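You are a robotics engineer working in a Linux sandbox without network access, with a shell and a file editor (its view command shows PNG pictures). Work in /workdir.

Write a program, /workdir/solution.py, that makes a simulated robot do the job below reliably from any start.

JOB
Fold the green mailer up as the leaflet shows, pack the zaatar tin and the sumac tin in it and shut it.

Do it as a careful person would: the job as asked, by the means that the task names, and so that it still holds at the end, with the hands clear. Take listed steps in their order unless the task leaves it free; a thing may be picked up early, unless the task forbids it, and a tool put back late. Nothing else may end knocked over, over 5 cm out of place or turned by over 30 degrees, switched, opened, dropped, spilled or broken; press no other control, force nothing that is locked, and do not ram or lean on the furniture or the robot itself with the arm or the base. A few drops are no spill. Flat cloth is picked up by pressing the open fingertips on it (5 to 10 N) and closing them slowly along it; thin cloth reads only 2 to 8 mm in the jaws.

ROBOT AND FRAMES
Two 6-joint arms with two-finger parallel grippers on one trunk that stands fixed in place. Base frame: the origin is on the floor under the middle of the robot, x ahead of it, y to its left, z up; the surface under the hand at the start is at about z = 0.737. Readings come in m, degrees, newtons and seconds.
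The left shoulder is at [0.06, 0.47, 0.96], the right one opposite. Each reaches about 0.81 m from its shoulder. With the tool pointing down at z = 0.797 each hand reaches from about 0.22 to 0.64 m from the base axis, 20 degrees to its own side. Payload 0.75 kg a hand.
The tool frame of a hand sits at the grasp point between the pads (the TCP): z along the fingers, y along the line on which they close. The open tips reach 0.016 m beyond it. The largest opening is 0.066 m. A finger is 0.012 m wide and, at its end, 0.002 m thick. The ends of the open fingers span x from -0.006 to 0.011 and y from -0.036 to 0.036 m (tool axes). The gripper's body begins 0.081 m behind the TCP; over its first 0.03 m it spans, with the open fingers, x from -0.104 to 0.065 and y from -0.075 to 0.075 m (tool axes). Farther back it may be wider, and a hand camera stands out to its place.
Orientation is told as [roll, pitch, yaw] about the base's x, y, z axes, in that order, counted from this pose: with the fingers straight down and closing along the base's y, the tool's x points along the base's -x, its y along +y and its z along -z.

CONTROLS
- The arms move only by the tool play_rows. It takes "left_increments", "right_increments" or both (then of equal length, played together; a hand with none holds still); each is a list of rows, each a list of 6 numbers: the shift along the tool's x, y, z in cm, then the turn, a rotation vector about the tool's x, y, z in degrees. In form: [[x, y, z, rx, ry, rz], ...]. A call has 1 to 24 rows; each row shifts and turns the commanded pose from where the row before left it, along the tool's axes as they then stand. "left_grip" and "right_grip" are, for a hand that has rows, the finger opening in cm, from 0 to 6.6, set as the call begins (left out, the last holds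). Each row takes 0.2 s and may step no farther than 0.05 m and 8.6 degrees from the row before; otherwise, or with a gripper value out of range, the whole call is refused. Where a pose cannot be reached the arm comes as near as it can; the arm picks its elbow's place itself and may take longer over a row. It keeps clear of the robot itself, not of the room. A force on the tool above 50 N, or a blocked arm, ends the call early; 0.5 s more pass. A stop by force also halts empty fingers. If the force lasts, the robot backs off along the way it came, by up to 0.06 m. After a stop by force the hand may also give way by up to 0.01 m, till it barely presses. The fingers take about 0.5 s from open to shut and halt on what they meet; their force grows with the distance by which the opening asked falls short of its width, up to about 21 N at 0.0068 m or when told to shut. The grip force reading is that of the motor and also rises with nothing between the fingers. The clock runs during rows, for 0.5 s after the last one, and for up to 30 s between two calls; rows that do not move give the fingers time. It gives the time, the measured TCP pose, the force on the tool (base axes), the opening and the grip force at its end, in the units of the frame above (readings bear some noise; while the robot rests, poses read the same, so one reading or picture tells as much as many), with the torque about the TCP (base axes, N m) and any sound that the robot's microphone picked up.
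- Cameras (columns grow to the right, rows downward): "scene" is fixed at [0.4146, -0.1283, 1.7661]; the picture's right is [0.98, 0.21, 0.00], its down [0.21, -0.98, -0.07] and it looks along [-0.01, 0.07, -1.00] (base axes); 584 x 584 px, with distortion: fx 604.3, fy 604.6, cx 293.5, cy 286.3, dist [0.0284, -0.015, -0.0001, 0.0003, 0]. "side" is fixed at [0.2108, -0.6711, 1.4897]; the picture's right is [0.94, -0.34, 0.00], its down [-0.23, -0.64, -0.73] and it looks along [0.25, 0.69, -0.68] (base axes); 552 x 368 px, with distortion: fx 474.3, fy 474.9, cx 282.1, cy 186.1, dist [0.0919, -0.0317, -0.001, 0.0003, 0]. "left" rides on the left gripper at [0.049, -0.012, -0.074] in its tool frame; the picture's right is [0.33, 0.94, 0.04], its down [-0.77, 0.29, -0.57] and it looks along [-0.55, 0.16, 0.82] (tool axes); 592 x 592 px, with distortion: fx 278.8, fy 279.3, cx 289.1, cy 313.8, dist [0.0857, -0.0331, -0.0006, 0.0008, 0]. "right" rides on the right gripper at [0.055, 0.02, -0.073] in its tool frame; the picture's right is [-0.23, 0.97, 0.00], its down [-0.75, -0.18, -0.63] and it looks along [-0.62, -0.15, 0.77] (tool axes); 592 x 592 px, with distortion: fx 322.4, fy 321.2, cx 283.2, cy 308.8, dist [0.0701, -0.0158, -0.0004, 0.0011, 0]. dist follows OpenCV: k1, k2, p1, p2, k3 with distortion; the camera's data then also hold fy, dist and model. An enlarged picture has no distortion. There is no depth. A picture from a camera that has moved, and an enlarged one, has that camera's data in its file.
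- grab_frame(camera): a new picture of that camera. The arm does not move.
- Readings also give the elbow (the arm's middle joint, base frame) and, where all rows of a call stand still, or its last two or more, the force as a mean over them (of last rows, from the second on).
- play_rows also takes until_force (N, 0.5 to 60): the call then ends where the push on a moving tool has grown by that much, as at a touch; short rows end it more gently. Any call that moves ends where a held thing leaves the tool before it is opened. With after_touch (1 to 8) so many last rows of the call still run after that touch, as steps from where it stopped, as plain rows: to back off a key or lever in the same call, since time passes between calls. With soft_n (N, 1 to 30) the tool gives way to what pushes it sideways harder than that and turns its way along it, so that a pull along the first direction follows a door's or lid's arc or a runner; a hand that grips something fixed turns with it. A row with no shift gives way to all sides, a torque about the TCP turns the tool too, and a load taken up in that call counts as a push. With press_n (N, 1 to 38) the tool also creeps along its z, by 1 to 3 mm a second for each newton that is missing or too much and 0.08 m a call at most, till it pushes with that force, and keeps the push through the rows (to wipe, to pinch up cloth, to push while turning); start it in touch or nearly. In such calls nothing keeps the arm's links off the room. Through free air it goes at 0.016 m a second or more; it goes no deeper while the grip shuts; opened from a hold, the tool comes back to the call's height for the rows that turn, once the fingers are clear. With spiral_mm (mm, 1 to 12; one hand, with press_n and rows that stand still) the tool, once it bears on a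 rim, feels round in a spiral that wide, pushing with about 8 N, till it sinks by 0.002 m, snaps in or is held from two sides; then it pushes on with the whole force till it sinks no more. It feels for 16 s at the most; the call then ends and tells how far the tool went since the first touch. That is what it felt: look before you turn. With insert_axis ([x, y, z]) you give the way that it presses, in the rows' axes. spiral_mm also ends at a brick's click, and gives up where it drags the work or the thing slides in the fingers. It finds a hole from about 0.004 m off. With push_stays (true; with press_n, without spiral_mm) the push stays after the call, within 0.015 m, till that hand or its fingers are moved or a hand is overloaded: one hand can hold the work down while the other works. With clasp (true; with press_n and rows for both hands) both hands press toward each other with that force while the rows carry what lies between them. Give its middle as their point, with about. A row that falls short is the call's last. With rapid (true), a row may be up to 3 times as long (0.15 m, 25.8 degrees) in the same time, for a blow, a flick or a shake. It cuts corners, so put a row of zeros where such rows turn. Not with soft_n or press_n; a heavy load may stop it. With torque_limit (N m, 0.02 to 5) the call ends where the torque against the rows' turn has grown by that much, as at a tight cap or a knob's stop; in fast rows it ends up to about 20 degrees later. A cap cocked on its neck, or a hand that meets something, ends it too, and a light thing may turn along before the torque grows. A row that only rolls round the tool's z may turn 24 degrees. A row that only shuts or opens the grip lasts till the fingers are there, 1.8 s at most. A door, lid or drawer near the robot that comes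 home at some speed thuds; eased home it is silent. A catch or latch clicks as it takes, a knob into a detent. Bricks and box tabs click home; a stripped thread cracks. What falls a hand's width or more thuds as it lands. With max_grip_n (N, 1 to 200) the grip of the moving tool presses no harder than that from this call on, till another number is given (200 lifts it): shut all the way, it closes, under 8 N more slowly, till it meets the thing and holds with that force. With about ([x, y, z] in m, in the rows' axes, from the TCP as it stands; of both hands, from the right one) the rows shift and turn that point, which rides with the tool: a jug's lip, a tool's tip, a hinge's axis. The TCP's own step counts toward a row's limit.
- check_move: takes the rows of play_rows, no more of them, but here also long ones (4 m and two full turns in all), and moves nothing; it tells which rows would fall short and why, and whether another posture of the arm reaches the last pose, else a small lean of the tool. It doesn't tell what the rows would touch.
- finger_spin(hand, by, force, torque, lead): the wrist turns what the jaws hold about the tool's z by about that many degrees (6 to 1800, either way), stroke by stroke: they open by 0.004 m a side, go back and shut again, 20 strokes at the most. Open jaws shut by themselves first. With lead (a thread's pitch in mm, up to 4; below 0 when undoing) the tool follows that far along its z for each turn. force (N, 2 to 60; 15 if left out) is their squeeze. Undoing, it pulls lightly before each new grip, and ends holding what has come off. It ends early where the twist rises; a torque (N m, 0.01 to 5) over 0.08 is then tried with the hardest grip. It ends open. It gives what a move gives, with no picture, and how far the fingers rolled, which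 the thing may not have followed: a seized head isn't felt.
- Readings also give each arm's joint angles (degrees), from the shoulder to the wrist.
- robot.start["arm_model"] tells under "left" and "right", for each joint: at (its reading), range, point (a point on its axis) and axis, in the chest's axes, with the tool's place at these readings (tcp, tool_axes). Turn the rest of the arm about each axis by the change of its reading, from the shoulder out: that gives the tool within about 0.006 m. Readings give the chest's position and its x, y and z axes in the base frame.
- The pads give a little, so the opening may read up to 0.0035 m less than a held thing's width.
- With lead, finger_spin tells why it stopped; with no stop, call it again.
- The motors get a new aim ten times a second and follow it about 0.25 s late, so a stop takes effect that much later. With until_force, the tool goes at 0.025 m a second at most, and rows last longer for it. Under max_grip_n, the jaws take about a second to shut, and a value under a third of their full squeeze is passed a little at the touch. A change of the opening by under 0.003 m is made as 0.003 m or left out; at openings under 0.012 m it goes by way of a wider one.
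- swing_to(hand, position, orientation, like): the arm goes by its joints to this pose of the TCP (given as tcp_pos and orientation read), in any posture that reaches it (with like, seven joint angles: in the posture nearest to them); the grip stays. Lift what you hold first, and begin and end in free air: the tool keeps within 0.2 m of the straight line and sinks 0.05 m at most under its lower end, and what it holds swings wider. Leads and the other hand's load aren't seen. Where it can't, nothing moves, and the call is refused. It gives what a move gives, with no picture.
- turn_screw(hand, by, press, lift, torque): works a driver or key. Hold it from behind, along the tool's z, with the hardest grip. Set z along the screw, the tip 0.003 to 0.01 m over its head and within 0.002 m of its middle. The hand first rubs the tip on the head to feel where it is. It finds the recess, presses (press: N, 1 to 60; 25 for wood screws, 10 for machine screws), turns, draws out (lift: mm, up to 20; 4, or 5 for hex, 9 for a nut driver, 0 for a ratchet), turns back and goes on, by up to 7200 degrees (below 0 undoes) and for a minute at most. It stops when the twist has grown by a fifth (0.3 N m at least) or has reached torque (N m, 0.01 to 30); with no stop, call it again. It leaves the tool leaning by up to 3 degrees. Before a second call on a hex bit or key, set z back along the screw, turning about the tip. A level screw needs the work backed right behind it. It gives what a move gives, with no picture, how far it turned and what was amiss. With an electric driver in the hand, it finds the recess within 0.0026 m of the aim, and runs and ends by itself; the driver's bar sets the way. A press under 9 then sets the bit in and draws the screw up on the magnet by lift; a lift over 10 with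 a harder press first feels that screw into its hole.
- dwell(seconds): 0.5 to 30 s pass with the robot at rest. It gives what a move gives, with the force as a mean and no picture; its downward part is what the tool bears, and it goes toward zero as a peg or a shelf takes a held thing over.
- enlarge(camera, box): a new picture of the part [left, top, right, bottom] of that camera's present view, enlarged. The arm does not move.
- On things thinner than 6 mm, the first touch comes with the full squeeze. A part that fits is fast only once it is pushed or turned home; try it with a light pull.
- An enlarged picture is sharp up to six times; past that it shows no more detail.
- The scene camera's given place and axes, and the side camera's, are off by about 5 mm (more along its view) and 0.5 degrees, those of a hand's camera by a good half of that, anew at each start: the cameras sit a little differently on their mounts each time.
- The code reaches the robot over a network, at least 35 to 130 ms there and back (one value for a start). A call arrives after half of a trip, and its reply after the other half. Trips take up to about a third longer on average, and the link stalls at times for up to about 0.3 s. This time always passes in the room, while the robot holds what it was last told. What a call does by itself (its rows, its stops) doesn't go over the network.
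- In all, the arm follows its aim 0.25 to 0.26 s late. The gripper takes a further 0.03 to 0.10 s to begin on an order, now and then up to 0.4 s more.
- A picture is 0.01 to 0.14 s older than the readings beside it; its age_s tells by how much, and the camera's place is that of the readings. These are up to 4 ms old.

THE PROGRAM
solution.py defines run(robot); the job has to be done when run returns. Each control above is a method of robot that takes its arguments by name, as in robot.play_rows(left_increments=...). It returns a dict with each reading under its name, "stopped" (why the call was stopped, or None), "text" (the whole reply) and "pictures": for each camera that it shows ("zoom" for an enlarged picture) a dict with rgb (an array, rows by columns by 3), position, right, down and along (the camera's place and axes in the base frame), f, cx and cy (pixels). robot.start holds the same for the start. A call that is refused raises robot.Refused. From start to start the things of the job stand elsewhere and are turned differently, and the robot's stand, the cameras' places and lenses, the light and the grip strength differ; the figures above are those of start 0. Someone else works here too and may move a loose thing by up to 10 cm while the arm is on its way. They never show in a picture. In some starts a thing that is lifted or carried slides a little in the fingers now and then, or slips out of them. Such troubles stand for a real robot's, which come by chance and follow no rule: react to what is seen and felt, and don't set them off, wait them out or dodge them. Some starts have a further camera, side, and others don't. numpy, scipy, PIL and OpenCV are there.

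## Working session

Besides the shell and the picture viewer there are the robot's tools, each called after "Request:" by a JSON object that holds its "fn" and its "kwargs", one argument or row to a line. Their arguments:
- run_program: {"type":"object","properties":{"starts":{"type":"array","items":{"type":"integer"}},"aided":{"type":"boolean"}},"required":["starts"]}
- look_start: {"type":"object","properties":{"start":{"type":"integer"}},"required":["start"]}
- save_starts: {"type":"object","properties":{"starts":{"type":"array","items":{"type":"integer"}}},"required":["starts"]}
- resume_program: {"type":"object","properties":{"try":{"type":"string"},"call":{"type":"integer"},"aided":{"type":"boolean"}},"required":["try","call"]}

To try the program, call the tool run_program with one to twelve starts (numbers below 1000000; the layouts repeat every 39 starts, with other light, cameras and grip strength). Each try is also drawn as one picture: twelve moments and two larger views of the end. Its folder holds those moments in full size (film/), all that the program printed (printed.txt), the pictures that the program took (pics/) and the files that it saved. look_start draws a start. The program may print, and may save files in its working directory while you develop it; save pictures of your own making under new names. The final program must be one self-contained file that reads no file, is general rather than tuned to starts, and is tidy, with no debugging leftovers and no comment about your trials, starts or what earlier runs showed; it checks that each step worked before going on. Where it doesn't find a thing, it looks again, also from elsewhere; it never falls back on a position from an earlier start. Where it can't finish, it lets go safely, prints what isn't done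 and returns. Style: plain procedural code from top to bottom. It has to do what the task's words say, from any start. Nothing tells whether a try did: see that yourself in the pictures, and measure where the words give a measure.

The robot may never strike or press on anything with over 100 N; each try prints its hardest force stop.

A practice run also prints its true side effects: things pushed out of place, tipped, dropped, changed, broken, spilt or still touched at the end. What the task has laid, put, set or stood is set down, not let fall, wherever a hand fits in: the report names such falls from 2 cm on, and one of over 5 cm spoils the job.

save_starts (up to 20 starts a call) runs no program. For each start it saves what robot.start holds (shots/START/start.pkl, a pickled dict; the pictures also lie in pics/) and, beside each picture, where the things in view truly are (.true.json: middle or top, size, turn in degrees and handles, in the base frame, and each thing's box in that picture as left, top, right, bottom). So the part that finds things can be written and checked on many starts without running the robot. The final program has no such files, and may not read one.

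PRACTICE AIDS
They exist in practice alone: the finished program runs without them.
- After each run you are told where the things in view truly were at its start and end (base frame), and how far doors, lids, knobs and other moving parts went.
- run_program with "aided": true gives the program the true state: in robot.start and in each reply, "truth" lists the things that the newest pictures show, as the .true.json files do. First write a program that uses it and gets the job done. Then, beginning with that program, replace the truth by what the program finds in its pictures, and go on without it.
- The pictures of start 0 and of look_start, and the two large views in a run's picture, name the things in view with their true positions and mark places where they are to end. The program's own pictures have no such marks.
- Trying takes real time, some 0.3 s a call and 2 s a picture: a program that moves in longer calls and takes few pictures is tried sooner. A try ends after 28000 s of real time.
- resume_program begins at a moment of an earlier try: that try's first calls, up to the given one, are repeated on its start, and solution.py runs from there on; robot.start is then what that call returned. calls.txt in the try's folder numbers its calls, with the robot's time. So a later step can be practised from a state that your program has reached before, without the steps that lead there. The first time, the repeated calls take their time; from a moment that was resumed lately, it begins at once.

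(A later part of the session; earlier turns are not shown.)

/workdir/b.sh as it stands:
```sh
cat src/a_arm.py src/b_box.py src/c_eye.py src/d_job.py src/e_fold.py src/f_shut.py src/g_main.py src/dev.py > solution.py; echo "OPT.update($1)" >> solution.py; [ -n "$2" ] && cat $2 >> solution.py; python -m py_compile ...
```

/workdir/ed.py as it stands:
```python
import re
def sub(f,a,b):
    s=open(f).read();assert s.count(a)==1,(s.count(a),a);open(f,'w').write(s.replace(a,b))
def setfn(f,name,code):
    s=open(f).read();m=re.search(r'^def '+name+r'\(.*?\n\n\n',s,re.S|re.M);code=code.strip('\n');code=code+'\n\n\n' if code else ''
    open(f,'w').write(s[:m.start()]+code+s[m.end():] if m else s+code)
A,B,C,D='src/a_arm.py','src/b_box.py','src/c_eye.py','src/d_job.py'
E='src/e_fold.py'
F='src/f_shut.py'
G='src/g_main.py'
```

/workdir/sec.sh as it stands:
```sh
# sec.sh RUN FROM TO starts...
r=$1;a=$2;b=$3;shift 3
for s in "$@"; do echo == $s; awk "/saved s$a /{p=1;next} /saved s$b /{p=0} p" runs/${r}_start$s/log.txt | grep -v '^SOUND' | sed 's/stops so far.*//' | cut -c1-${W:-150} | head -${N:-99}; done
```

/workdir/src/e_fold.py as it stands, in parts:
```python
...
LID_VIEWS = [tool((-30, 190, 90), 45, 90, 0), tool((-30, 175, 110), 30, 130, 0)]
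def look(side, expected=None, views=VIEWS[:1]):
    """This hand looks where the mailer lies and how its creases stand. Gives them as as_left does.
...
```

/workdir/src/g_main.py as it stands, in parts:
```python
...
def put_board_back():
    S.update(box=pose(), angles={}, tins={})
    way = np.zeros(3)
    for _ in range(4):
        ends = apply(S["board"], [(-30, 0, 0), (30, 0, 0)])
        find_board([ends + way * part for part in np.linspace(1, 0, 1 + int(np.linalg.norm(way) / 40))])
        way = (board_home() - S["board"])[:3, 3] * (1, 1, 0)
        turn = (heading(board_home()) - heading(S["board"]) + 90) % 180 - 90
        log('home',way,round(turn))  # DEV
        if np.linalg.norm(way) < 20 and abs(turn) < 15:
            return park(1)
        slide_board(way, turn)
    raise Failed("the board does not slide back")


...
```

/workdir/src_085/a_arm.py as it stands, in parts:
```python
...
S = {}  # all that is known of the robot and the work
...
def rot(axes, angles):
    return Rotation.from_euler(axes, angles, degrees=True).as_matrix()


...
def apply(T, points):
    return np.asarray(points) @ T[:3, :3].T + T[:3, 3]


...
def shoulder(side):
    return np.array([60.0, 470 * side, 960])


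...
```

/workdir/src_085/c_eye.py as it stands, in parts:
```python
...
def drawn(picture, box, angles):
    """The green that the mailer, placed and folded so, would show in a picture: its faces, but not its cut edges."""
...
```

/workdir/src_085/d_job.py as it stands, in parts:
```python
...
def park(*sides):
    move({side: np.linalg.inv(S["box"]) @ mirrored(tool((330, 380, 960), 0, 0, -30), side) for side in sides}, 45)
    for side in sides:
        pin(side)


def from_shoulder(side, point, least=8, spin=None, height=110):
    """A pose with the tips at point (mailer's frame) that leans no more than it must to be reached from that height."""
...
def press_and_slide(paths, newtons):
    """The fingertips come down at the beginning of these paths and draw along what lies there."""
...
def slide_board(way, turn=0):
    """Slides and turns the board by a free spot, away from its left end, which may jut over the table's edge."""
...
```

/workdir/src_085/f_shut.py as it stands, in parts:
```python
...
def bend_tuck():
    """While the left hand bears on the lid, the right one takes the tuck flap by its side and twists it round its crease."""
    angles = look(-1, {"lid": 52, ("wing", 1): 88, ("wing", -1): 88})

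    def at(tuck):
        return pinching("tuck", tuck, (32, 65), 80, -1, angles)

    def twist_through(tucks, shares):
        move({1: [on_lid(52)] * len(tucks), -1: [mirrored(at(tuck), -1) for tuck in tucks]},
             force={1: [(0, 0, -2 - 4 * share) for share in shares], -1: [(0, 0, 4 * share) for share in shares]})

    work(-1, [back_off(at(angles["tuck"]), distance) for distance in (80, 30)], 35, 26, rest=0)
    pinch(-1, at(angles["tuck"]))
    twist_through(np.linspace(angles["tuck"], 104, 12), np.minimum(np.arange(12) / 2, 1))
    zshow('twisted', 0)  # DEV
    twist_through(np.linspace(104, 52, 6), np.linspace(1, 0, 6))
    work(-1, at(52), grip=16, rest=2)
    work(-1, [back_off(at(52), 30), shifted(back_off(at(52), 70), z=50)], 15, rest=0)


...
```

```bash
cd /workdir; W=170 N=60 sh sec.sh 085 14 99 28; grep -h "'in'" -A2 runs/085_start*/log.txt | grep -c "'in'"; for s in 2 22 9 15 28 36 11 19 4 31; do echo $s $(grep "^top " runs/085_start$s/log.txt | grep -o '\(back\|fear[LR]\|inner[LR]\)=[0-9-]*' | tr '\n' ' ') '|' $(grep -c "^top " runs/085_start$s/log.txt); done; cat src/d_job.py
```

```text
== 28
L39 topR=90/82 [-2, 9, -2] 321
L40 topR=90/82 innerR=90/98 1043
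('pinch', 1.7, 1.7) Le[1,-1,2]F[3,1,6] Re[1,0,2]F[7,3,0] box[4,-3,0,-1,0] wingR=-0
(46, 98) Le[-1,1,1]F[1,-2,-2] Re[-1,1,1]F[-5,-7,3] box[6,-3,0,0,0] lid=2 wingL=44 wingR=98
fork Le[-1,2,-2]F[-4,8,1] Re[-1,2,1]F[-6,-7,8] box[4,-4,0,1,0] wingL=94 wingR=100
36 Le[-2,-1,0]F[1,1,3] Re[-6,-1,-6]F[2,1,10] box[5,-6,1,-1,0] lid=40 tuck=-4 wingL=91 wingR=99
open Le[-2,2,-3]F[-1,2,3] Re[0,-1,-1]F[1,5,-5] box[9,-11,0,-3,0] back=91 lid=55 tuck=-1 wingL=88 wingR=88
down Le[-1,3,-4]F[2,-3,5] box[8,-10,0,-3,0] lid=72
L41 lid=60/54 wingL=88 topR=90/82 wingR=75/88 [2, -5, -1] 40
FAIL t 1092.2 the fingers missed the card fold_lid:1600 bend_tuck:1408 pinch:1110
L42 lid=54 tuck=2 wingL=89 topR=90/82 wingR=76/88 [0, 7, -1] 463
L43 lid=54 tuck=-4/-1 topR=90/82 innerR=90/98 wingR=94/88 [1, 3, 0] 703
L44 topR=90/82 innerR=90/98 wingR=94/88 31
L45 topR=90/82 innerR=90/98 wingR=94/88 ERR[2.7 2.1 0.9]t0 48
L46 lid=54 wingL=88 topR=90/82 wingR=90 23
twisted Le[1,4,-2]F[5,-5,-2] Re[-1,3,3]F[-4,-3,4] box[9,-2,2,0,2] lid=54 tuck=99
deep Le[-2,3,-4]F[2,-2,6] box[3,-1,0,0,0] lid=78 tuck=51
L47 lid=56 tuck=46? topR=90/82 innerR=90/98 wingR=92/88 [-1, 4, 0] 1088
L48 lid=55? tuck=50? topR=90/82 innerR=90/98 [0, -3, 0] 407
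saved s15 t 1184.7
backed Le[-2,0,1]F[-2,7,0] Re[1,0,-1]F[8,4,-5] box[4,-3,0,-1,0] lid=54
bent Le[2,-1,4]F[-6,6,3] Re[0,0,0]F[10,4,0] box[5,-4,0,-2,0] lid=52 tuck=120
low Le[3,4,-2]F[-1,-1,4] Re[-3,0,-2]F[-2,-3,3] box[3,-2,0,-3,0] lid=69 tuck=117
in Le[2,5,-2]F[0,-5,0] Re[-3,1,-2]F[9,5,-6] box[3,-1,0,-3,0]
STOP Le[-8,3,-2]F[1,-3,2] Re[1,0,-1]F[-6,-3,1] box[-1,-3,0,-3,0] lid=77 tuck=100 stopped in row 9 (left hand): the held thing left the tool; the commanded pose is now the
home Le[3,3,-1]F[-5,6,20] box[0,-3,0,-3,0] lid=92 tuck=88 wingL=89 wingR=89
L49 lid=95? tuck=90? topR=90/82 innerR=90/98 ERR[-0.7  3.7  0. ]t0 [-3, -2, -2] 104
saved s16 t 1226.7
L50 lid=95/91 topR=90/82 innerR=90/98 [-4, 0, 0] 18
saved s17 t 1258.8
board [362.5 320.9] 29 [206. 116.] 0.76
home [  22.1 -316.3    0. ] -35
slid Le[-30,-29,1]F[5,-9,6] box[355,-201,740,-4,0]
board [371.6  -8.7] 15 [206. 115.] 0.76
home [13.  13.3  0. ] -21
slid Le[14,13,0]F[-10,10,24] 
board [394.   10.5] 14 [205. 115.] 0.86
home [-9.4 -5.9  0. ] -20
slid Le[-16,-9,0]F[-2,6,21] 
board [379.3   0.8] 14 [206. 115.] 0.88
home [5.3 3.8 0. ] -20
slid Le[10,8,0]F[-9,11,23] 
FAIL t 1330.4 the board does not slide back put_board_back:1645
board [392.9   6.8] 12 [205. 116.] 0.87
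home [-8.3 -2.1  0. ] -18
slid Le[-13,-7,0]F[-5,13,23] 
board [381.8   1. ] 12 [205. 116.] 0.88
home [2.8 3.7 0. ] -18
slid Le[1,1,0]F[-10,7,22] 
board [386.7   4.1] 12 [206. 116.] 0.87
home [-2.2  0.6  0. ] -18
slid Le[-7,0,0]F[-7,12,23] 
board [384.6   4.7] 12 [206. 116.] 0.87
home [0. 0. 0.] -18
slid Le[-3,-2,0]F[5,-10,9] 
FAIL t 1398.6 the board does not slide back put_board_back:1645
41
2 back=35 back=36 fearR=47 innerR=39 innerL=51 | 5
22 back=34 back=36 fearR=45 innerR=40 | 4
9 back=34 fearR=43 innerR=44 innerL=48 | 4
15 back=34 fearR=48 innerR=1 innerR=52 innerL=54 | 5
28 back=34 back=36 fearR=45 innerR=49 innerL=53 | 5
36 back=33 fearR=48 innerR=46 | 3
11 back=34 fearR=44 innerR=41 | 3
19 back=34 fearR=46 innerR=60 | 3
4 back=34 fearR=46 innerR=48 innerL=46 | 4
31 back=35 back=36 fearR=44 innerR=55 innerL=42 | 5
# ---------------------------------------------------------------- getting ready

def park(*sides):
    move({side: np.linalg.inv(S["box"]) @ mirrored(tool((330, 380, 960), 0, 0, -30), side) for side in sides}, 45)
    for side in sides:
        pin(side)


def from_shoulder(side, point, least=8, spin=None, height=110):
    """A pose with the tips at point (mailer's frame) that leans no more than it must to be reached from that height."""
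    x, y, _ = apply(np.linalg.inv(S["box"]), shoulder(side)) - point
    for toward in np.degrees(np.arctan2(y, x)) + side * np.arange(0, 81, 20):
        for lean in sorted(range(-28, 45, 4), key=lambda lean: abs(lean - least)):
            T = tool(point, lean, toward, toward + 180 if spin is None else spin)
            if all(in_reach(side, S["box"] @ shifted(near, out * cos(toward), out * sin(toward), z))
                   for near, z in ((T, -25), (T, 100), (back_off(T, height), 0)) for out in (-15, 15)):
                return T
    raise Failed(f"the {HAND[side]} arm does not reach")


def look_down(point, height, spin=None):
    """A picture of the left hand's camera with the tips that high over a point (base frame)."""
    point = apply(np.linalg.inv(S["box"]), point)
    move({1: back_off(from_shoulder(1, point + (0, 0, 30), 0, spin, height - 30), height - 30)}, 45, {1: 66}, rest=2)
    return hand_picture(1)


def in_mailer(point):
    return bool(S["locked"]) and (abs(apply(np.linalg.inv(S["box"]), point)[:2]) < (59, 90)).all()


def tin_top(x, y):
    """The top of a tin that stands at this place: on the board, in the mailer or on the table."""
    point = np.array([x, y, S["table"] + TIN])
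    if "board" not in S or (abs(apply(np.linalg.inv(S["board"]), point)[:2]) < S["board size"] / 2).all():
        return point + (0, 0, BOARD)
    return point + (0, 0, CARD * in_mailer(point))


def find_tin(name):
    """Looks for a tin where it was last seen, then in the whole room, then from other places; ends close over it."""
    for place in (S["tins"].get(name), "scene", (380, 170), (330, 320), (500, 250), (280, 60)):
        if isinstance(place, str):
            park(1)
            found = seek_tin(room_picture(place), name, tin_top(380, 150), 300)
        elif place is not None:
            found = seek_tin(look_down(tin_top(*place[:2]), 160), name, tin_top(*place[:2]), 180)
        if place is not None and found is not None:
            if not in_mailer(found):
                found = seek_tin(look_down(found, 70), name, tin_top(*found[:2]), 130)
            if found is not None:
                S["tins"][name] = found
                return found
    raise Failed(f"the {name} tin is not to be seen")


def find_board(places):
    """Notes the board's pose and size. Each of the places where it may lie is a pair of points along it."""
    for height, turn in ((170, 0), (210, 30), (210, -30)):
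        for ends in places:
            along = np.degrees(np.arctan2(*(ends[1] - ends[0])[1::-1]))
            picture = look_down(np.mean(ends, 0), height, (along + 50) % 180 - 140 + turn)
            tins = [seek_tin(picture, name, top, 40) for name, top in S["tins"].items()]
            if any(top is None for top in tins):
                continue
            board, size, score = seek_board(picture, [(*end[:2], S["table"] + BOARD) for end in tins or ends])
            log('board',board[:2,3],round(heading(board)),size,round(score,2))  # DEV
            if score > 0.5:
                S.setdefault("first sight", (picture["stance"], np.linalg.inv(picture["pose"]) @ board))
                # The close looks at the tins tell better where things lie than a look from this high.
                error = np.mean(tins, 0) - np.mean(ends, 0) if tins else np.zeros(3)
                S["board"], S["board size"] = pose(-error) @ board, size
                return
    raise Failed("the board is not to be seen")


def board_home():
    """Where the board lay at first."""
    stance, seen = S["first sight"]
    return camera_pose(stance) @ seen


def right_edge(board):
    return board[1, 3] - abs(board[1, :2]) @ S["board size"] / 2


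def press_and_slide(paths, newtons):
    """The fingertips come down at the beginning of these paths and draw along what lies there."""
    move({side: shifted(path[0], z=110) for side, path in paths.items()}, 45, dict.fromkeys(paths, 0), rest=0)
    move({side: shifted(path[0], z=25) for side, path in paths.items()}, rest=0)
    found = touch_down({side: shifted(path[0], z=4) for side, path in paths.items()}, min(22, 2 * newtons))
    slide({side: [pose((found[side] - path[0])[:3, 3]) @ T for T in path] for side, path in paths.items()}, newtons)
    show('slid', paths)  # DEV
    lift_off(paths, 110)


def feel_table(x, y):
    """Feels for the table at this place and notes its height. Tells whether it is there."""
    T = from_shoulder(1, np.array([x, y, S["table"]]))
    move({1: [shifted(T, z=110), shifted(T, z=28)]}, 35, {1: 0})
    heights = []
    for z in range(24, -28, -2):
        move({1: shifted(T, z=z)}, rest=0)
        heights.append(here(1)[2, 3])
        there = len(heights) > 2 and heights[-3] - heights[-1] < 1.3
        if there:
            S["table"] = heights[-1]
            break
    log('table',np.round(heights[-4:],1),there)  # DEV
    lift_off([1], 110)
    return there


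def slide_board(way, turn=0):
    """Slides and turns the board by a free spot, away from its left end, which may jut over the table's edge."""
    board, half, tins = S["board"], S["board size"] / 2, list(S["tins"].values())
    middle = np.mean([board[:3, 3]] * 2 + tins, 0)
    spots = np.mgrid[-120:121:4, -60:61:4, :1].reshape(3, -1).T
    margin, spots = (half - abs(spots[:, :2])).min(1), apply(board, spots)
    room = np.min([margin] + [np.linalg.norm((spots - top)[:, :2], axis=1) - 40 for top in tins], 0)
    x, y = (spots - middle).T[:2]
    near_trunk = np.maximum(280 - spots[:, 0] - min(way[0], 0), 0)
    spot = spots[np.argmax(np.minimum(room, 18) - np.hypot(x, y / 2) / 15 - np.maximum(y, 0) / 3 - near_trunk / 5)]
    spin = np.degrees(np.arctan2(*(spot + way / 2 - shoulder(1))[1::-1])) - turn / 2
    press_and_slide({1: [from_shoulder(1, spot + way * part, 8, spin + turn * part) for part in np.linspace(0, 1, 6)]}, 20)


def clear_board(limit):
    """Slides the board, with the tins on it, to the left till it lies beyond y = limit or as far as the table goes.

    Gives the y up to which the table is then free.
    """
    S["box"] = pose()
    for slides in range(4):
        tins = np.array([find_tin(name) for name in TINS])
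        find_board([tins])
        middle = (S["board"][:3, 3] + tins.mean(0)) / 2
        way = np.array([np.clip(middle[0], 330, 430) - middle[0], limit + 10 - right_edge(S["board"]), 0])
        while not slides and way[1] > 100 and not feel_table(*(middle + way + (0, 50, 0))[:2]):
            limit, way[1] = limit - 25, way[1] - 25
        if way[1] < 12 and way[0] < 40:
            return limit
        slide_board(np.maximum(way, (-np.inf, 0, 0)))
    raise Failed("the board does not slide aside")


def find_blank():
    park(*HAND)
    for name in ("scene", "side", "scene"):
        if name in S["robot"].start["pictures"]:
            box, score = seek_blank(room_picture(name), S["table"] + CARD / 2)
            log('blank',box[:2,3],round(heading(box)),round(score,2))  # DEV
            if score > 0.5:
                return box
    raise Failed("the mailer is not to be seen")


def drag_blank(goal):
    """The hands press on flat parts of the blank and slide it to goal (base frame), or one of them toward it."""
    way = difference(S["box"], goal)

    def path(side, spots, way):
        for x, y in spots:
            points = [apply(twist(way * part), (x, y * side, CARD / 2)) for part in np.linspace(0, 1, 6)]
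            placed = apply(S["box"], points)
            if placed[:, 0].min() > 285 and np.linalg.norm((placed - shoulder(side))[:, :2], axis=1).max() < 660:
                return [from_shoulder(side, point) for point in points]
        return None

    paths = {side: path(side, ((0, 150), (30, 180), (85, 110), (175, 80)), way) for side in HAND}
    if not all(paths.values()):
        side, way = (1 if S["box"][1, 3] > 0 else -1), way * (0.7, 0.7, 0, 0, 0, 0)
        paths = {side: path(side, ((85, 0), (170, 0)), way)}
    if not all(paths.values()):
        raise Failed("the blank is out of reach")
    press_and_slide(paths, 12)
    S["box"] = S["box"] @ twist(way)


def close_to(goal, shift, turn):
    way = difference(S["box"], goal)
    return np.linalg.norm(way[:2]) < shift and abs(way[5]) < turn


def make_room():
    """Brings the blank to where both hands reach all of it."""
    free = clear_board(min(-35, find_blank()[1, 3] + 245) + 238)
    goal = level((308, free - 238, S["table"] + CARD / 2, 0))
    for _ in range(5):
        S["box"] = find_blank()
        if close_to(goal, 14, 4):
            return
        drag_blank(goal)
    raise Failed("the blank does not slide to its place")


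def calibrate():
    """Each hand looks at the flat blank in many postures; from that the arms and cameras are trued."""
    views = []
    for side in HAND:
        for lean, toward, spin in ((15, 120, -58), (35, 90, -100), (25, 90, -155), (5, 120, -188), (20, 180, -130),
                                   (20, -90, -90), (20, -90, 0), (5, 120, 72), (35, 90, 90), (40, 90, 0)):
            T = tool((35, 115 if toward < 0 else 50, 0), lean, toward, spin) @ pose((20, 0, -170))
            move({side: mirrored(T, side)}, 45, grip={side: 66}, rest=2)
            picture = hand_picture(side)
            camera, information, count = fit_camera(picture, S["box"], (45, 30, 20, 12, 6, 3, 3))
            S.setdefault('dbg',[]).append((picture,S['moving'][side].copy(),count,side,camera))  # DEV
            if count > 50:
                views.append(dict(side=side, stance=picture["stance"], seen=np.linalg.inv(S["box"]) @ camera, information=information))
                views[-1]['moving']=S['moving'][side].copy()  # DEV
        park(side)
    check(all(sum(view["side"] == side for view in views) > 6 for side in HAND), "the blank is not seen well")
    misfit = solve_calibration(views)
    log('cal',round(misfit,2),len(views),min(d[2] for d in S['dbg']),S['offsets'],S['mount']);S['views']=views;S.pop('dbg')  # DEV
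    check(misfit < 2, "the views of the blank do not agree")
    S["table"] = S["box"][2, 3] - CARD / 2
```

```bash
cd /workdir && cat > tmp/e.py <<'E'
from ed import *
setfn(D,'slide_board','''def slide_board(way, ahead=(0, 0, 0)):
    """Slides the board by a free spot that far ahead of its middle, and off its left end, which may jut over the table's edge."""
    board, half, tins = S["board"], S["board size"] / 2, list(S["tins"].values())
    middle = np.mean([board[:3, 3]] * 2 + tins, 0)
    spots = np.mgrid[-120:121:4, -60:61:4, :1].reshape(3, -1).T
    margin, spots = (half - abs(spots[:, :2])).min(1), apply(board, spots)
    room = np.min([margin] + [np.linalg.norm((spots - top)[:, :2], axis=1) - 40 for top in tins], 0)
    x, y = (spots - middle - ahead).T[:2]
    near_trunk = np.maximum(280 - spots[:, 0] - min(way[0], 0), 0)
    spot = spots[np.argmax(np.minimum(room, 18) - np.hypot(x, y / 2) / 15 - np.maximum(y, 0) / 3 - near_trunk / 5)]
    spin = np.degrees(np.arctan2(*(spot + way / 2 - shoulder(1))[1::-1]))
    press_and_slide({1: [from_shoulder(1, spot + way * part, 8, spin) for part in np.linspace(0, 1, 6)]}, 20)
''')
sub(G,'''        if np.linalg.norm(way) < 20 and abs(turn) < 15:
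            return park(1)
        slide_board(way, turn)
''','''        if np.linalg.norm(way) < 22:
            if abs(turn) < 18:
                return park(1)
            way = np.array([0, 40, 0])
        # A towed board swings into line behind the spot by which it is drawn.
        far = np.linalg.norm(way)
        slide_board(way, rot("z", np.clip(-turn / (1 - np.exp(-far / 145)), -80, 80)) @ way * 40 / far)
''')
sub(F,'''angles = look(-1, {"lid": 52, ("wing", 1): 88, ("wing", -1): 88})''','''angles = look(-1, {"lid": 52, ("wing", 1): 88, ("wing", -1): 88}, LID_VIEWS)''')
E
PYTHONPATH=. python tmp/e.py; cat src/c_eye.py | sed -n 1,400p | grep -n "def " ; sh b.sh "stop=3"
```

```text
3:def stated_pose(picture):
8:def project(picture, points, camera=None):
15:def prepared(picture, camera):
25:def camera_pose(stance, trueing=None):
32:def hand_picture(side):
40:def room_picture(name="scene", around=None):
52:def colours(picture, pixels):
58:def greenness(rgb):
62:def top_view(picture, height, xs, ys):
68:def corners(name, angles):
73:def rim_points(name, spacing=4):
84:def match_outline(picture, camera, box, angles, radius):
120:def fit_camera(picture, box, radii):
127:        def misses(x):
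135:def level(x):
139:def fit_box(pictures, box, angles, radii=(16, 8, 4, 3)):
144:        def misses(x):
154:def seek_blank(picture, height):
172:def solve_calibration(views):
180:    def misses(x):
193:def ring_middle(picture, near):
209:def seek_tin(picture, name, near, reach):
219:    def means(region):
232:def seek_board(picture, covered):
257:def hands_mask(picture):
279:def card_evidence(picture):
287:def card_model():
301:def drawn(picture, box, angles):
326:def fit_mailer(pictures, loose):
336:    def state(x):
339:    def misses(x, blur=2):
348:    def best(candidates, blur=2):
351:    def refined(x, blur):
```

Request:
{"fn": "run_program", "kwargs": {
  "starts": [1,3,6,10,12,14,16,18,20,21,23,25],
  "aided": true
}}

```text
start 1: the program ran to its end; ended at 1086 s after 950 calls; force stops 0; side effects: tin board was pushed out of place; parcel lid is still touched; picture: runs/090_start1/film.png
truly, at the start (base frame, m): green mailer middle [0.263, -0.118, 0.745], turned -92.0 degrees; zaatar tin middle [0.398, 0.187, 0.768], turned 45.0 degrees; green mailer inside top [0.267, -0.119, 0.746], turned -92.0 degrees; sumac tin middle [0.328, 0.2, 0.768], turned 21.0 degrees; green mailer back wall middle [0.35, -0.121, 0.745], turned to -0.0 degrees (shut 90.0, open 0.0); narrow beech board middle [0.36, 0.198, 0.749], turned -114.0 degrees; green mailer left back ear middle [0.351, -0.005, 0.745], turned to 0.0 degrees (shut 90.0, open 0.0); green mailer lid middle [0.435, -0.123, 0.745], turned to -0.0 degrees (shut 90.0, open 0.0); green mailer left outer wall middle [0.266, 0.003, 0.745], turned to -0.0 degrees (shut 90.0, open 0.0); green mailer left lid wing middle [0.439, -0.021, 0.745], turned to 0.0 degrees (shut 90.0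, open 0.0); green mailer right back ear middle [0.345, -0.237, 0.745], turned to 0.0 degrees (shut 90.0, open 0.0); green mailer left wall top middle [0.267, 0.033, 0.745], turned to 0.0 degrees (shut 90.0, open 0.0); green mailer right lid wing middle [0.433, -0.225, 0.745], turned to 0.0 degrees (shut 90.0, open 0.0); green mailer right outer wall middle [0.26, -0.239, 0.745], turned to -0.0 degrees (shut 90.0, open 0.0); green mailer front wall middle [0.177, -0.116, 0.745], turned to -0.0 degrees (shut 90.0, open 0.0); green mailer tuck flap middle [0.516, -0.125, 0.745], turned to -0.0 degrees (shut 90.0, open 0.0)
truly, at the end (base frame, m): green mailer middle [0.341, -0.028, 0.745], turned -114.0 degrees; zaatar tin middle [0.335, -0.068, 0.761], turned -10.0 degrees; green mailer inside top [0.344, -0.03, 0.746], turned -114.0 degrees; sumac tin middle [0.368, 0.0, 0.761], turned -52.0 degrees; green mailer lid middle [0.353, -0.034, 0.836], turned to 49.6 degrees (shut 90.0, open 0.0); green mailer left lid wing middle [0.395, 0.059, 0.84], turned to -8.6 degrees (shut 90.0, open 0.0); green mailer tuck flap middle [0.296, -0.008, 0.888], turned to -1.3 degrees (shut 90.0, open 0.0); green mailer left wall top middle [0.377, 0.054, 0.8], turned to 90.4 degrees (shut 90.0, open 0.0); green mailer right lid wing middle [0.311, -0.127, 0.838], turned to -2.4 degrees (shut 90.0, open 0.0); green mailer left inner wall middle [0.376, 0.051, 0.773], turned to 88.8 degrees (shut 90.0, open 0.0); green mailer left outer wall middle [0.378, 0.057, 0.773], turned to 89.5 degrees (shut 90.0, open 0.0); green mailer left back ear middle [0.407, 0.041, 0.771], turned to 89.5 degrees (shut 90.0, open 0.0); green mailer back wall middle [0.394, -0.052, 0.773], turned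 to 91.2 degrees (shut 90.0, open 0.0); green mailer front wall middle [0.287, -0.004, 0.772], turned to 89.9 degrees (shut 90.0, open 0.0); green mailer right wall top middle [0.304, -0.111, 0.8], turned to 94.1 degrees (shut 90.0, open 0.0); green mailer right outer wall middle [0.303, -0.114, 0.773], turned to 89.5 degrees (shut 90.0, open 0.0)
truly, parts that move: green mailer back wall turns from 90 (shut) to 0 (open) degrees: -0 at the start, -0 to 91.4 on the way, 91.2 at the end; green mailer left back ear turns from 90 (shut) to 0 (open) degrees: 0 at the start, 0 to 161.7 on the way, 89.5 at the end; green mailer lid turns from 90 (shut) to 0 (open) degrees: -0 at the start, -0 to 75.3 on the way, 49.6 at the end; green mailer left outer wall turns from 90 (shut) to 0 (open) degrees: -0 at the start, -1.4 to 90.5 on the way, 89.5 at the end; green mailer left lid wing turns from 90 (shut) to 0 (open) degrees: 0 at the start, -20.9 to 11.2 on the way, -8.6 at the end; green mailer right back ear turns from 90 (shut) to 0 (open) degrees: 0 at the start, 0 to 163.5 on the way, 89.5 at the end; green mailer left wall top turns from 90 (shut) to 0 (open) degrees: 0 at the start, -0.4 to 90.5 on the way, 90.4 at the end; green mailer right lid wing turns from 90 (shut) to 0 (open) degrees: 0 at the start, -14.2 to 7.6 on the way, -2.4 at the end
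FAIL t 968.1 the right arm does not reach fold_lid:1619 bend_tuck:1426 reachable:142
FAIL t 1024.5 the right arm does not reach fold_lid:1619 bend_tuck:1426 reachable:142
FAIL t 1083.4 the right arm does not reach fold_lid:1619 bend_tuck:1426 reachable:142

start 3: the program ran to its end; ended at 1218 s after 1046 calls; force stops 0; side effects: tin board was pushed out of place; picture: runs/090_start3/film.png
truly, at the start (base frame, m): green mailer middle [0.335, -0.135, 0.743], turned -94.0 degrees; zaatar tin middle [0.399, 0.18, 0.765], turned 32.0 degrees; green mailer inside top [0.339, -0.135, 0.744], turned -94.0 degrees; sumac tin middle [0.464, 0.149, 0.765], turned 82.0 degrees; green mailer right back ear middle [0.411, -0.257, 0.743], turned to 0.0 degrees (shut 90.0, open 0.0); green mailer back wall middle [0.422, -0.142, 0.743], turned to -0.0 degrees (shut 90.0, open 0.0); green mailer right outer wall middle [0.326, -0.256, 0.743], turned to -0.0 degrees (shut 90.0, open 0.0); green mailer right lid wing middle [0.5, -0.25, 0.743], turned to 0.0 degrees (shut 90.0, open 0.0); green mailer right wall top middle [0.324, -0.286, 0.743], turned to 0.0 degrees (shut 90.0, open 0.0); green mailer right inner wall middle [0.321, -0.317, 0.743], turned to 0.0 degrees (shut 90.0, open 0.0); green mailer lid middle [0.506, -0.148, 0.743], turned to -0.0 degrees (shut 90.0, open 0.0); green mailer left inner wall middle [0.349, 0.047, 0.743], turned to 0.0 degrees (shut 90.0, open 0.0); green mailer right front ear middle [0.241, -0.244, 0.743], turned to -0.0 degrees (shut 90.0, open 0.0); green mailer left wall top middle [0.347, 0.016, 0.743], turned to 0.0 degrees (shut 90.0, open 0.0); narrow beech board middle [0.435, 0.166, 0.747], turned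 59.0 degrees; green mailer front wall middle [0.249, -0.128, 0.743], turned to 0.0 degrees (shut 90.0, open 0.0)
truly, at the end (base frame, m): green mailer middle [0.336, 0.012, 0.743], turned -84.0 degrees; zaatar tin middle [0.367, -0.023, 0.758], turned 36.0 degrees; green mailer left lid wing middle [0.326, 0.113, 0.809], turned to -23.6 degrees (shut 90.0, open 0.0); green mailer left wall top middle [0.326, 0.102, 0.798], turned to 95.0 degrees (shut 90.0, open 0.0); green mailer right lid wing middle [0.348, -0.087, 0.809], turned to -23.6 degrees (shut 90.0, open 0.0); green mailer right wall top middle [0.345, -0.077, 0.798], turned to 95.0 degrees (shut 90.0, open 0.0); green mailer right back ear middle [0.379, -0.074, 0.77], turned to 89.5 degrees (shut 90.0, open 0.0); green mailer left outer wall middle [0.326, 0.106, 0.771], turned to 89.5 degrees (shut 90.0, open 0.0); green mailer left front ear middle [0.293, 0.099, 0.77], turned to 89.5 degrees (shut 90.0, open 0.0); green mailer right outer wall middle [0.346, -0.081, 0.771], turned to 89.4 degrees (shut 90.0, open 0.0); green mailer back wall middle [0.395, 0.019, 0.771], turned to 89.1 degrees (shut 90.0, open 0.0); green mailer lid middle [0.338, 0.013, 0.801], turned to 87.8 degrees (shut 90.0, open 0.0); green mailer tuck flap middle [0.281, 0.007, 0.78], turned to 91.2 degrees (shut 90.0, open 0.0); green mailer front wall middle [0.277, 0.006, 0.77], turned to 89.3 degrees (shut 90.0, open 0.0); narrow beech board middle [0.423, 0.317, 0.747], turned 67.0 degrees; mailer leaflet middle [0.798, -0.138, 0.874], turned -77.0 degrees
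truly, parts that move: green mailer right back ear turns from 90 (shut) to 0 (open) degrees: 0 at the start, -0.5 to 167.2 on the way, 89.5 at the end; green mailer back wall turns from 90 (shut) to 0 (open) degrees: -0 at the start, -0 to 91.4 on the way, 89.1 at the end; green mailer right outer wall turns from 90 (shut) to 0 (open) degrees: -0 at the start, -0 to 94.5 on the way, 89.4 at the end; green mailer right lid wing turns from 90 (shut) to 0 (open) degrees: 0 at the start, -25.1 to 8.8 on the way, -23.6 at the end; green mailer right wall top turns from 90 (shut) to 0 (open) degrees: 0 at the start, -0.1 to 95 on the way, 95 at the end; green mailer right inner wall turns from 90 (shut) to 0 (open) degrees: 0 at the start, 0 to 109.6 on the way, 84.3 at the end; green mailer lid turns from 90 (shut) to 0 (open) degrees: -0 at the start, -0 to 90.9 on the way, 87.8 at the end; green mailer left inner wall turns from 90 (shut) to 0 (open) degrees: 0 at the start, 0 to 109.6 on the way, 84.6 at the end
FAIL t 1063.5 the lid sprang open close_lid:1632
FAIL t 1141.5 the lid sprang open close_lid:1632
FAIL t 1215.4 the lid sprang open close_lid:1632

start 6: the program ran to its end; ended at 1159 s after 955 calls; force stops 0; side effects: none; picture: runs/090_start6/film.png
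truly, at the start (base frame, m): green mailer middle [0.332, -0.193, 0.735], turned -76.0 degrees; zaatar tin middle [0.326, 0.139, 0.757], turned -99.0 degrees; green mailer inside top [0.336, -0.192, 0.737], turned -76.0 degrees; sumac tin middle [0.442, 0.179, 0.757], turned 4.0 degrees; narrow beech board middle [0.381, 0.155, 0.739], turned -86.0 degrees; green mailer left inner wall middle [0.286, -0.017, 0.735], turned to 0.0 degrees (shut 90.0, open 0.0); green mailer left wall top middle [0.294, -0.046, 0.735], turned to 0.0 degrees (shut 90.0, open 0.0); green mailer left back ear middle [0.385, -0.06, 0.735], turned to 0.0 degrees (shut 90.0, open 0.0); green mailer left outer wall middle [0.302, -0.076, 0.735], turned to -0.0 degrees (shut 90.0, open 0.0); green mailer left lid wing middle [0.474, -0.051, 0.735], turned to 0.0 degrees (shut 90.0, open 0.0); green mailer left front ear middle [0.22, -0.102, 0.735], turned to -0.0 degrees (shut 90.0, open 0.0); green mailer front wall middle [0.248, -0.215, 0.735], turned to 0.0 degrees (shut 90.0, open 0.0); green mailer back wall middle [0.416, -0.172, 0.735], turned to -0.0 degrees (shut 90.0, open 0.0); green mailer right outer wall middle [0.362, -0.311, 0.735], turned to -0.0 degrees (shut 90.0, open 0.0); green mailer lid middle [0.498, -0.151, 0.735], turned to -0.0 degrees (shut 90.0, open 0.0); green mailer right front ear middle [0.278, -0.327, 0.735], turned to -0.0 degrees (shut 90.0, open 0.0)
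truly, at the end (base frame, m): green mailer middle [0.367, -0.044, 0.735], turned -95.0 degrees; zaatar tin middle [0.371, -0.086, 0.75], turned -166.0 degrees; green mailer inside top [0.371, -0.044, 0.737], turned -95.0 degrees; sumac tin middle [0.376, -0.008, 0.75], turned -63.0 degrees; green mailer right wall top middle [0.359, -0.134, 0.79], turned to 91.6 degrees (shut 90.0, open 0.0); green mailer right outer wall middle [0.358, -0.137, 0.763], turned to 89.5 degrees (shut 90.0, open 0.0); green mailer right front ear middle [0.325, -0.131, 0.762], turned to 89.5 degrees (shut 90.0, open 0.0); green mailer right lid wing middle [0.359, -0.126, 0.768], turned to 88.8 degrees (shut 90.0, open 0.0); green mailer right inner wall middle [0.359, -0.13, 0.763], turned to 87.6 degrees (shut 90.0, open 0.0); green mailer right back ear middle [0.391, -0.137, 0.761], turned to 89.5 degrees (shut 90.0, open 0.0); narrow beech board middle [0.366, 0.142, 0.739], turned -88.0 degrees; green mailer lid middle [0.367, -0.044, 0.788], turned to 91.0 degrees (shut 90.0, open 0.0); green mailer left wall top middle [0.375, 0.046, 0.79], turned to 93.6 degrees (shut 90.0, open 0.0); green mailer left front ear middle [0.342, 0.049, 0.762], turned to 89.5 degrees (shut 90.0, open 0.0); green mailer left outer wall middle [0.375, 0.049, 0.763], turned to 89.5 degrees (shut 90.0, open 0.0); green mailer front wall middle [0.308, -0.039, 0.763], turned to 89.2 degrees (shut 90.0, open 0.0)
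truly, parts that move: green mailer left inner wall turns from 90 (shut) to 0 (open) degrees: 0 at the start, 0 to 109.6 on the way, 85.6 at the end; green mailer left wall top turns from 90 (shut) to 0 (open) degrees: 0 at the start, -0.4 to 94.9 on the way, 93.6 at the end; green mailer left back ear turns from 90 (shut) to 0 (open) degrees: 0 at the start, -0.9 to 163.7 on the way, 89.5 at the end; green mailer left outer wall turns from 90 (shut) to 0 (open) degrees: -0 at the start, -1.3 to 90.5 on the way, 89.5 at the end; green mailer left lid wing turns from 90 (shut) to 0 (open) degrees: 0 at the start, -0.3 to 102.3 on the way, 88.8 at the end; green mailer left front ear turns from 90 (shut) to 0 (open) degrees: -0 at the start, -0 to 172 on the way, 89.5 at the end; green mailer front wall turns from 90 (shut) to 0 (open) degrees: 0 at the start, 0 to 89.8 on the way, 89.2 at the end; green mailer back wall turns from 90 (shut) to 0 (open) degrees: -0 at the start, -0 to 92.3 on the way, 91.2 at the end

start 10: the program ran to its end; ended at 71 s after 93 calls; force stops 0; side effects: tin board was pushed out of place; picture: runs/090_start10/film.png
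truly, at the start (base frame, m): green mailer middle [0.312, -0.228, 0.734], turned -87.0 degrees; zaatar tin middle [0.421, 0.118, 0.756], turned -76.0 degrees; green mailer inside top [0.316, -0.228, 0.735], turned -87.0 degrees; sumac tin middle [0.31, 0.145, 0.756], turned 32.0 degrees; green mailer back wall middle [0.398, -0.224, 0.734], turned to -0.0 degrees (shut 90.0, open 0.0); green mailer right back ear middle [0.403, -0.34, 0.734], turned to 0.0 degrees (shut 90.0, open 0.0); green mailer right outer wall middle [0.318, -0.349, 0.734], turned to -0.0 degrees (shut 90.0, open 0.0); narrow beech board middle [0.365, 0.133, 0.737], turned -118.0 degrees; green mailer lid middle [0.483, -0.219, 0.734], turned to -0.0 degrees (shut 90.0, open 0.0); green mailer right wall top middle [0.32, -0.38, 0.734], turned to 0.0 degrees (shut 90.0, open 0.0); green mailer right lid wing middle [0.49, -0.321, 0.734], turned to 0.0 degrees (shut 90.0, open 0.0); green mailer left inner wall middle [0.302, -0.047, 0.734], turned to 0.0 degrees (shut 90.0, open 0.0); green mailer front wall middle [0.226, -0.233, 0.734], turned to 0.0 degrees (shut 90.0, open 0.0); green mailer left back ear middle [0.391, -0.108, 0.734], turned to 0.0 degrees (shut 90.0, open 0.0); green mailer right inner wall middle [0.321, -0.41, 0.734], turned to 0.0 degrees (shut 90.0, open 0.0); green mailer right front ear middle [0.233, -0.349, 0.734], turned to -0.0 degrees (shut 90.0, open 0.0)
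truly, at the end (base frame, m): green mailer middle [0.312, -0.228, 0.734], turned -87.0 degrees; zaatar tin middle [0.422, 0.285, 0.756], turned -77.0 degrees; green mailer inside top [0.316, -0.228, 0.735], turned -87.0 degrees; sumac tin middle [0.312, 0.314, 0.756], turned 31.0 degrees; green mailer right wall top middle [0.32, -0.38, 0.734], turned to 0.0 degrees (shut 90.0, open 0.0); green mailer right outer wall middle [0.318, -0.349, 0.734], turned to -0.0 degrees (shut 90.0, open 0.0); green mailer right inner wall middle [0.321, -0.41, 0.734], turned to 0.0 degrees (shut 90.0, open 0.0); green mailer right back ear middle [0.403, -0.34, 0.734], turned to 0.0 degrees (shut 90.0, open 0.0); green mailer right front ear middle [0.233, -0.349, 0.734], turned to -0.0 degrees (shut 90.0, open 0.0); narrow beech board middle [0.367, 0.301, 0.737], turned -119.0 degrees; green mailer right lid wing middle [0.49, -0.321, 0.734], turned to 0.0 degrees (shut 90.0, open 0.0); green mailer back wall middle [0.398, -0.224, 0.734], turned to -0.0 degrees (shut 90.0, open 0.0); green mailer left inner wall middle [0.302, -0.047, 0.734], turned to 0.0 degrees (shut 90.0, open 0.0); green mailer front wall middle [0.226, -0.233, 0.734], turned to 0.0 degrees (shut 90.0, open 0.0); green mailer left wall top middle [0.304, -0.077, 0.734], turned to 0.0 degrees (shut 90.0, open 0.0); green mailer left back ear middle [0.391, -0.108, 0.734], turned to 0.0 degrees (shut 90.0, open 0.0)
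truly, parts that move: green mailer back wall turns from 90 (shut) to 0 (open) degrees: -0 at the start, -0 to -0 on the way, -0 at the end; green mailer right back ear turns from 90 (shut) to 0 (open) degrees: 0 at the start, 0 to 0 on the way, 0 at the end; green mailer right outer wall turns from 90 (shut) to 0 (open) degrees: -0 at the start, -0 to -0 on the way, -0 at the end; green mailer lid turns from 90 (shut) to 0 (open) degrees: -0 at the start, -0 to -0 on the way, -0 at the end; green mailer right wall top turns from 90 (shut) to 0 (open) degrees: 0 at the start, 0 to 0 on the way, 0 at the end; green mailer right lid wing turns from 90 (shut) to 0 (open) degrees: 0 at the start, 0 to 0 on the way, 0 at the end; green mailer left inner wall turns from 90 (shut) to 0 (open) degrees: 0 at the start, 0 to 0 on the way, 0 at the end; green mailer front wall turns from 90 (shut) to 0 (open) degrees: 0 at the start, 0 to 0 on the way, 0 at the end
FAIL t 59.9 the left arm does not reach make_room:968 clear_board:916 find_tin:831 look_down:805 from_shoulder:799
FAIL t 65.3 the left arm does not reach make_room:968 clear_board:916 find_tin:831 look_down:805 from_shoulder:799
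FAIL t 70.7 the left arm does not reach make_room:968 clear_board:916 find_tin:831 look_down:805 from_shoulder:799

start 12: the program ran to its end; ended at 60 s after 81 calls; force stops 0; side effects: tin board was pushed out of place; picture: runs/090_start12/film.png
truly, at the start (base frame, m): green mailer middle [0.337, -0.21, 0.748], turned -100.0 degrees; zaatar tin middle [0.388, 0.109, 0.769], turned 123.0 degrees; green mailer inside top [0.341, -0.211, 0.749], turned -100.0 degrees; sumac tin middle [0.289, 0.133, 0.769], turned 161.0 degrees; narrow beech board middle [0.329, 0.125, 0.751], turned -93.0 degrees; green mailer left inner wall middle [0.369, -0.031, 0.748], turned to 0.0 degrees (shut 90.0, open 0.0); green mailer left wall top middle [0.364, -0.061, 0.748], turned to 0.0 degrees (shut 90.0, open 0.0); green mailer left outer wall middle [0.359, -0.091, 0.748], turned to -0.0 degrees (shut 90.0, open 0.0); green mailer left front ear middle [0.274, -0.081, 0.748], turned to -0.0 degrees (shut 90.0, open 0.0); green mailer back wall middle [0.422, -0.226, 0.748], turned to -0.0 degrees (shut 90.0, open 0.0); green mailer left back ear middle [0.441, -0.112, 0.748], turned to 0.0 degrees (shut 90.0, open 0.0); green mailer right outer wall middle [0.315, -0.329, 0.748], turned to -0.0 degrees (shut 90.0, open 0.0); green mailer front wall middle [0.252, -0.195, 0.748], turned to 0.0 degrees (shut 90.0, open 0.0); green mailer right back ear middle [0.4, -0.34, 0.748], turned to 0.0 degrees (shut 90.0, open 0.0); green mailer right wall top middle [0.31, -0.36, 0.748], turned to 0.0 degrees (shut 90.0, open 0.0); green mailer lid middle [0.506, -0.241, 0.748], turned to -0.0 degrees (shut 90.0, open 0.0)
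truly, at the end (base frame, m): green mailer middle [0.337, -0.21, 0.748], turned -100.0 degrees; zaatar tin middle [0.388, 0.251, 0.769], turned 123.0 degrees; green mailer inside top [0.341, -0.211, 0.749], turned -100.0 degrees; sumac tin middle [0.29, 0.276, 0.769], turned 161.0 degrees; green mailer right inner wall middle [0.304, -0.39, 0.748], turned to 0.0 degrees (shut 90.0, open 0.0); green mailer right wall top middle [0.31, -0.36, 0.748], turned to 0.0 degrees (shut 90.0, open 0.0); green mailer right outer wall middle [0.315, -0.329, 0.748], turned to -0.0 degrees (shut 90.0, open 0.0); green mailer right back ear middle [0.4, -0.34, 0.748], turned to 0.0 degrees (shut 90.0, open 0.0); green mailer left inner wall middle [0.369, -0.031, 0.748], turned to 0.0 degrees (shut 90.0, open 0.0); green mailer right front ear middle [0.232, -0.309, 0.748], turned to -0.0 degrees (shut 90.0, open 0.0); narrow beech board middle [0.329, 0.267, 0.751], turned -93.0 degrees; green mailer left wall top middle [0.364, -0.061, 0.748], turned to 0.0 degrees (shut 90.0, open 0.0); green mailer right lid wing middle [0.489, -0.342, 0.748], turned to 0.0 degrees (shut 90.0, open 0.0); green mailer back wall middle [0.422, -0.226, 0.748], turned to -0.0 degrees (shut 90.0, open 0.0); green mailer left outer wall middle [0.359, -0.091, 0.748], turned to -0.0 degrees (shut 90.0, open 0.0); green mailer front wall middle [0.252, -0.195, 0.748], turned to 0.0 degrees (shut 90.0, open 0.0)
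truly, parts that move: green mailer left inner wall turns from 90 (shut) to 0 (open) degrees: 0 at the start, 0 to 0 on the way, 0 at the end; green mailer left wall top turns from 90 (shut) to 0 (open) degrees: 0 at the start, 0 to 0 on the way, 0 at the end; green mailer left outer wall turns from 90 (shut) to 0 (open) degrees: -0 at the start, -0 to -0 on the way, -0 at the end; green mailer left front ear turns from 90 (shut) to 0 (open) degrees: -0 at the start, -0 to -0 on the way, -0 at the end; green mailer back wall turns from 90 (shut) to 0 (open) degrees: -0 at the start, -0 to -0 on the way, -0 at the end; green mailer left back ear turns from 90 (shut) to 0 (open) degrees: 0 at the start, 0 to 0 on the way, 0 at the end; green mailer right outer wall turns from 90 (shut) to 0 (open) degrees: -0 at the start, -0 to -0 on the way, -0 at the end; green mailer front wall turns from 90 (shut) to 0 (open) degrees: 0 at the start, 0 to 0 on the way, 0 at the end
FAIL t 49.2 the left arm does not reach make_room:968 clear_board:916 find_tin:831 look_down:805 from_shoulder:799
FAIL t 54.3 the left arm does not reach make_room:968 clear_board:916 find_tin:831 look_down:805 from_shoulder:799
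FAIL t 59.5 the left arm does not reach make_room:968 clear_board:916 find_tin:831 look_down:805 from_shoulder:799

start 14: the program ran to its end; ended at 944 s after 825 calls; force stops 0; side effects: tin board was pushed out of place; parcel front is still touched; parcel left inner is still touched; picture: runs/090_start14/film.png
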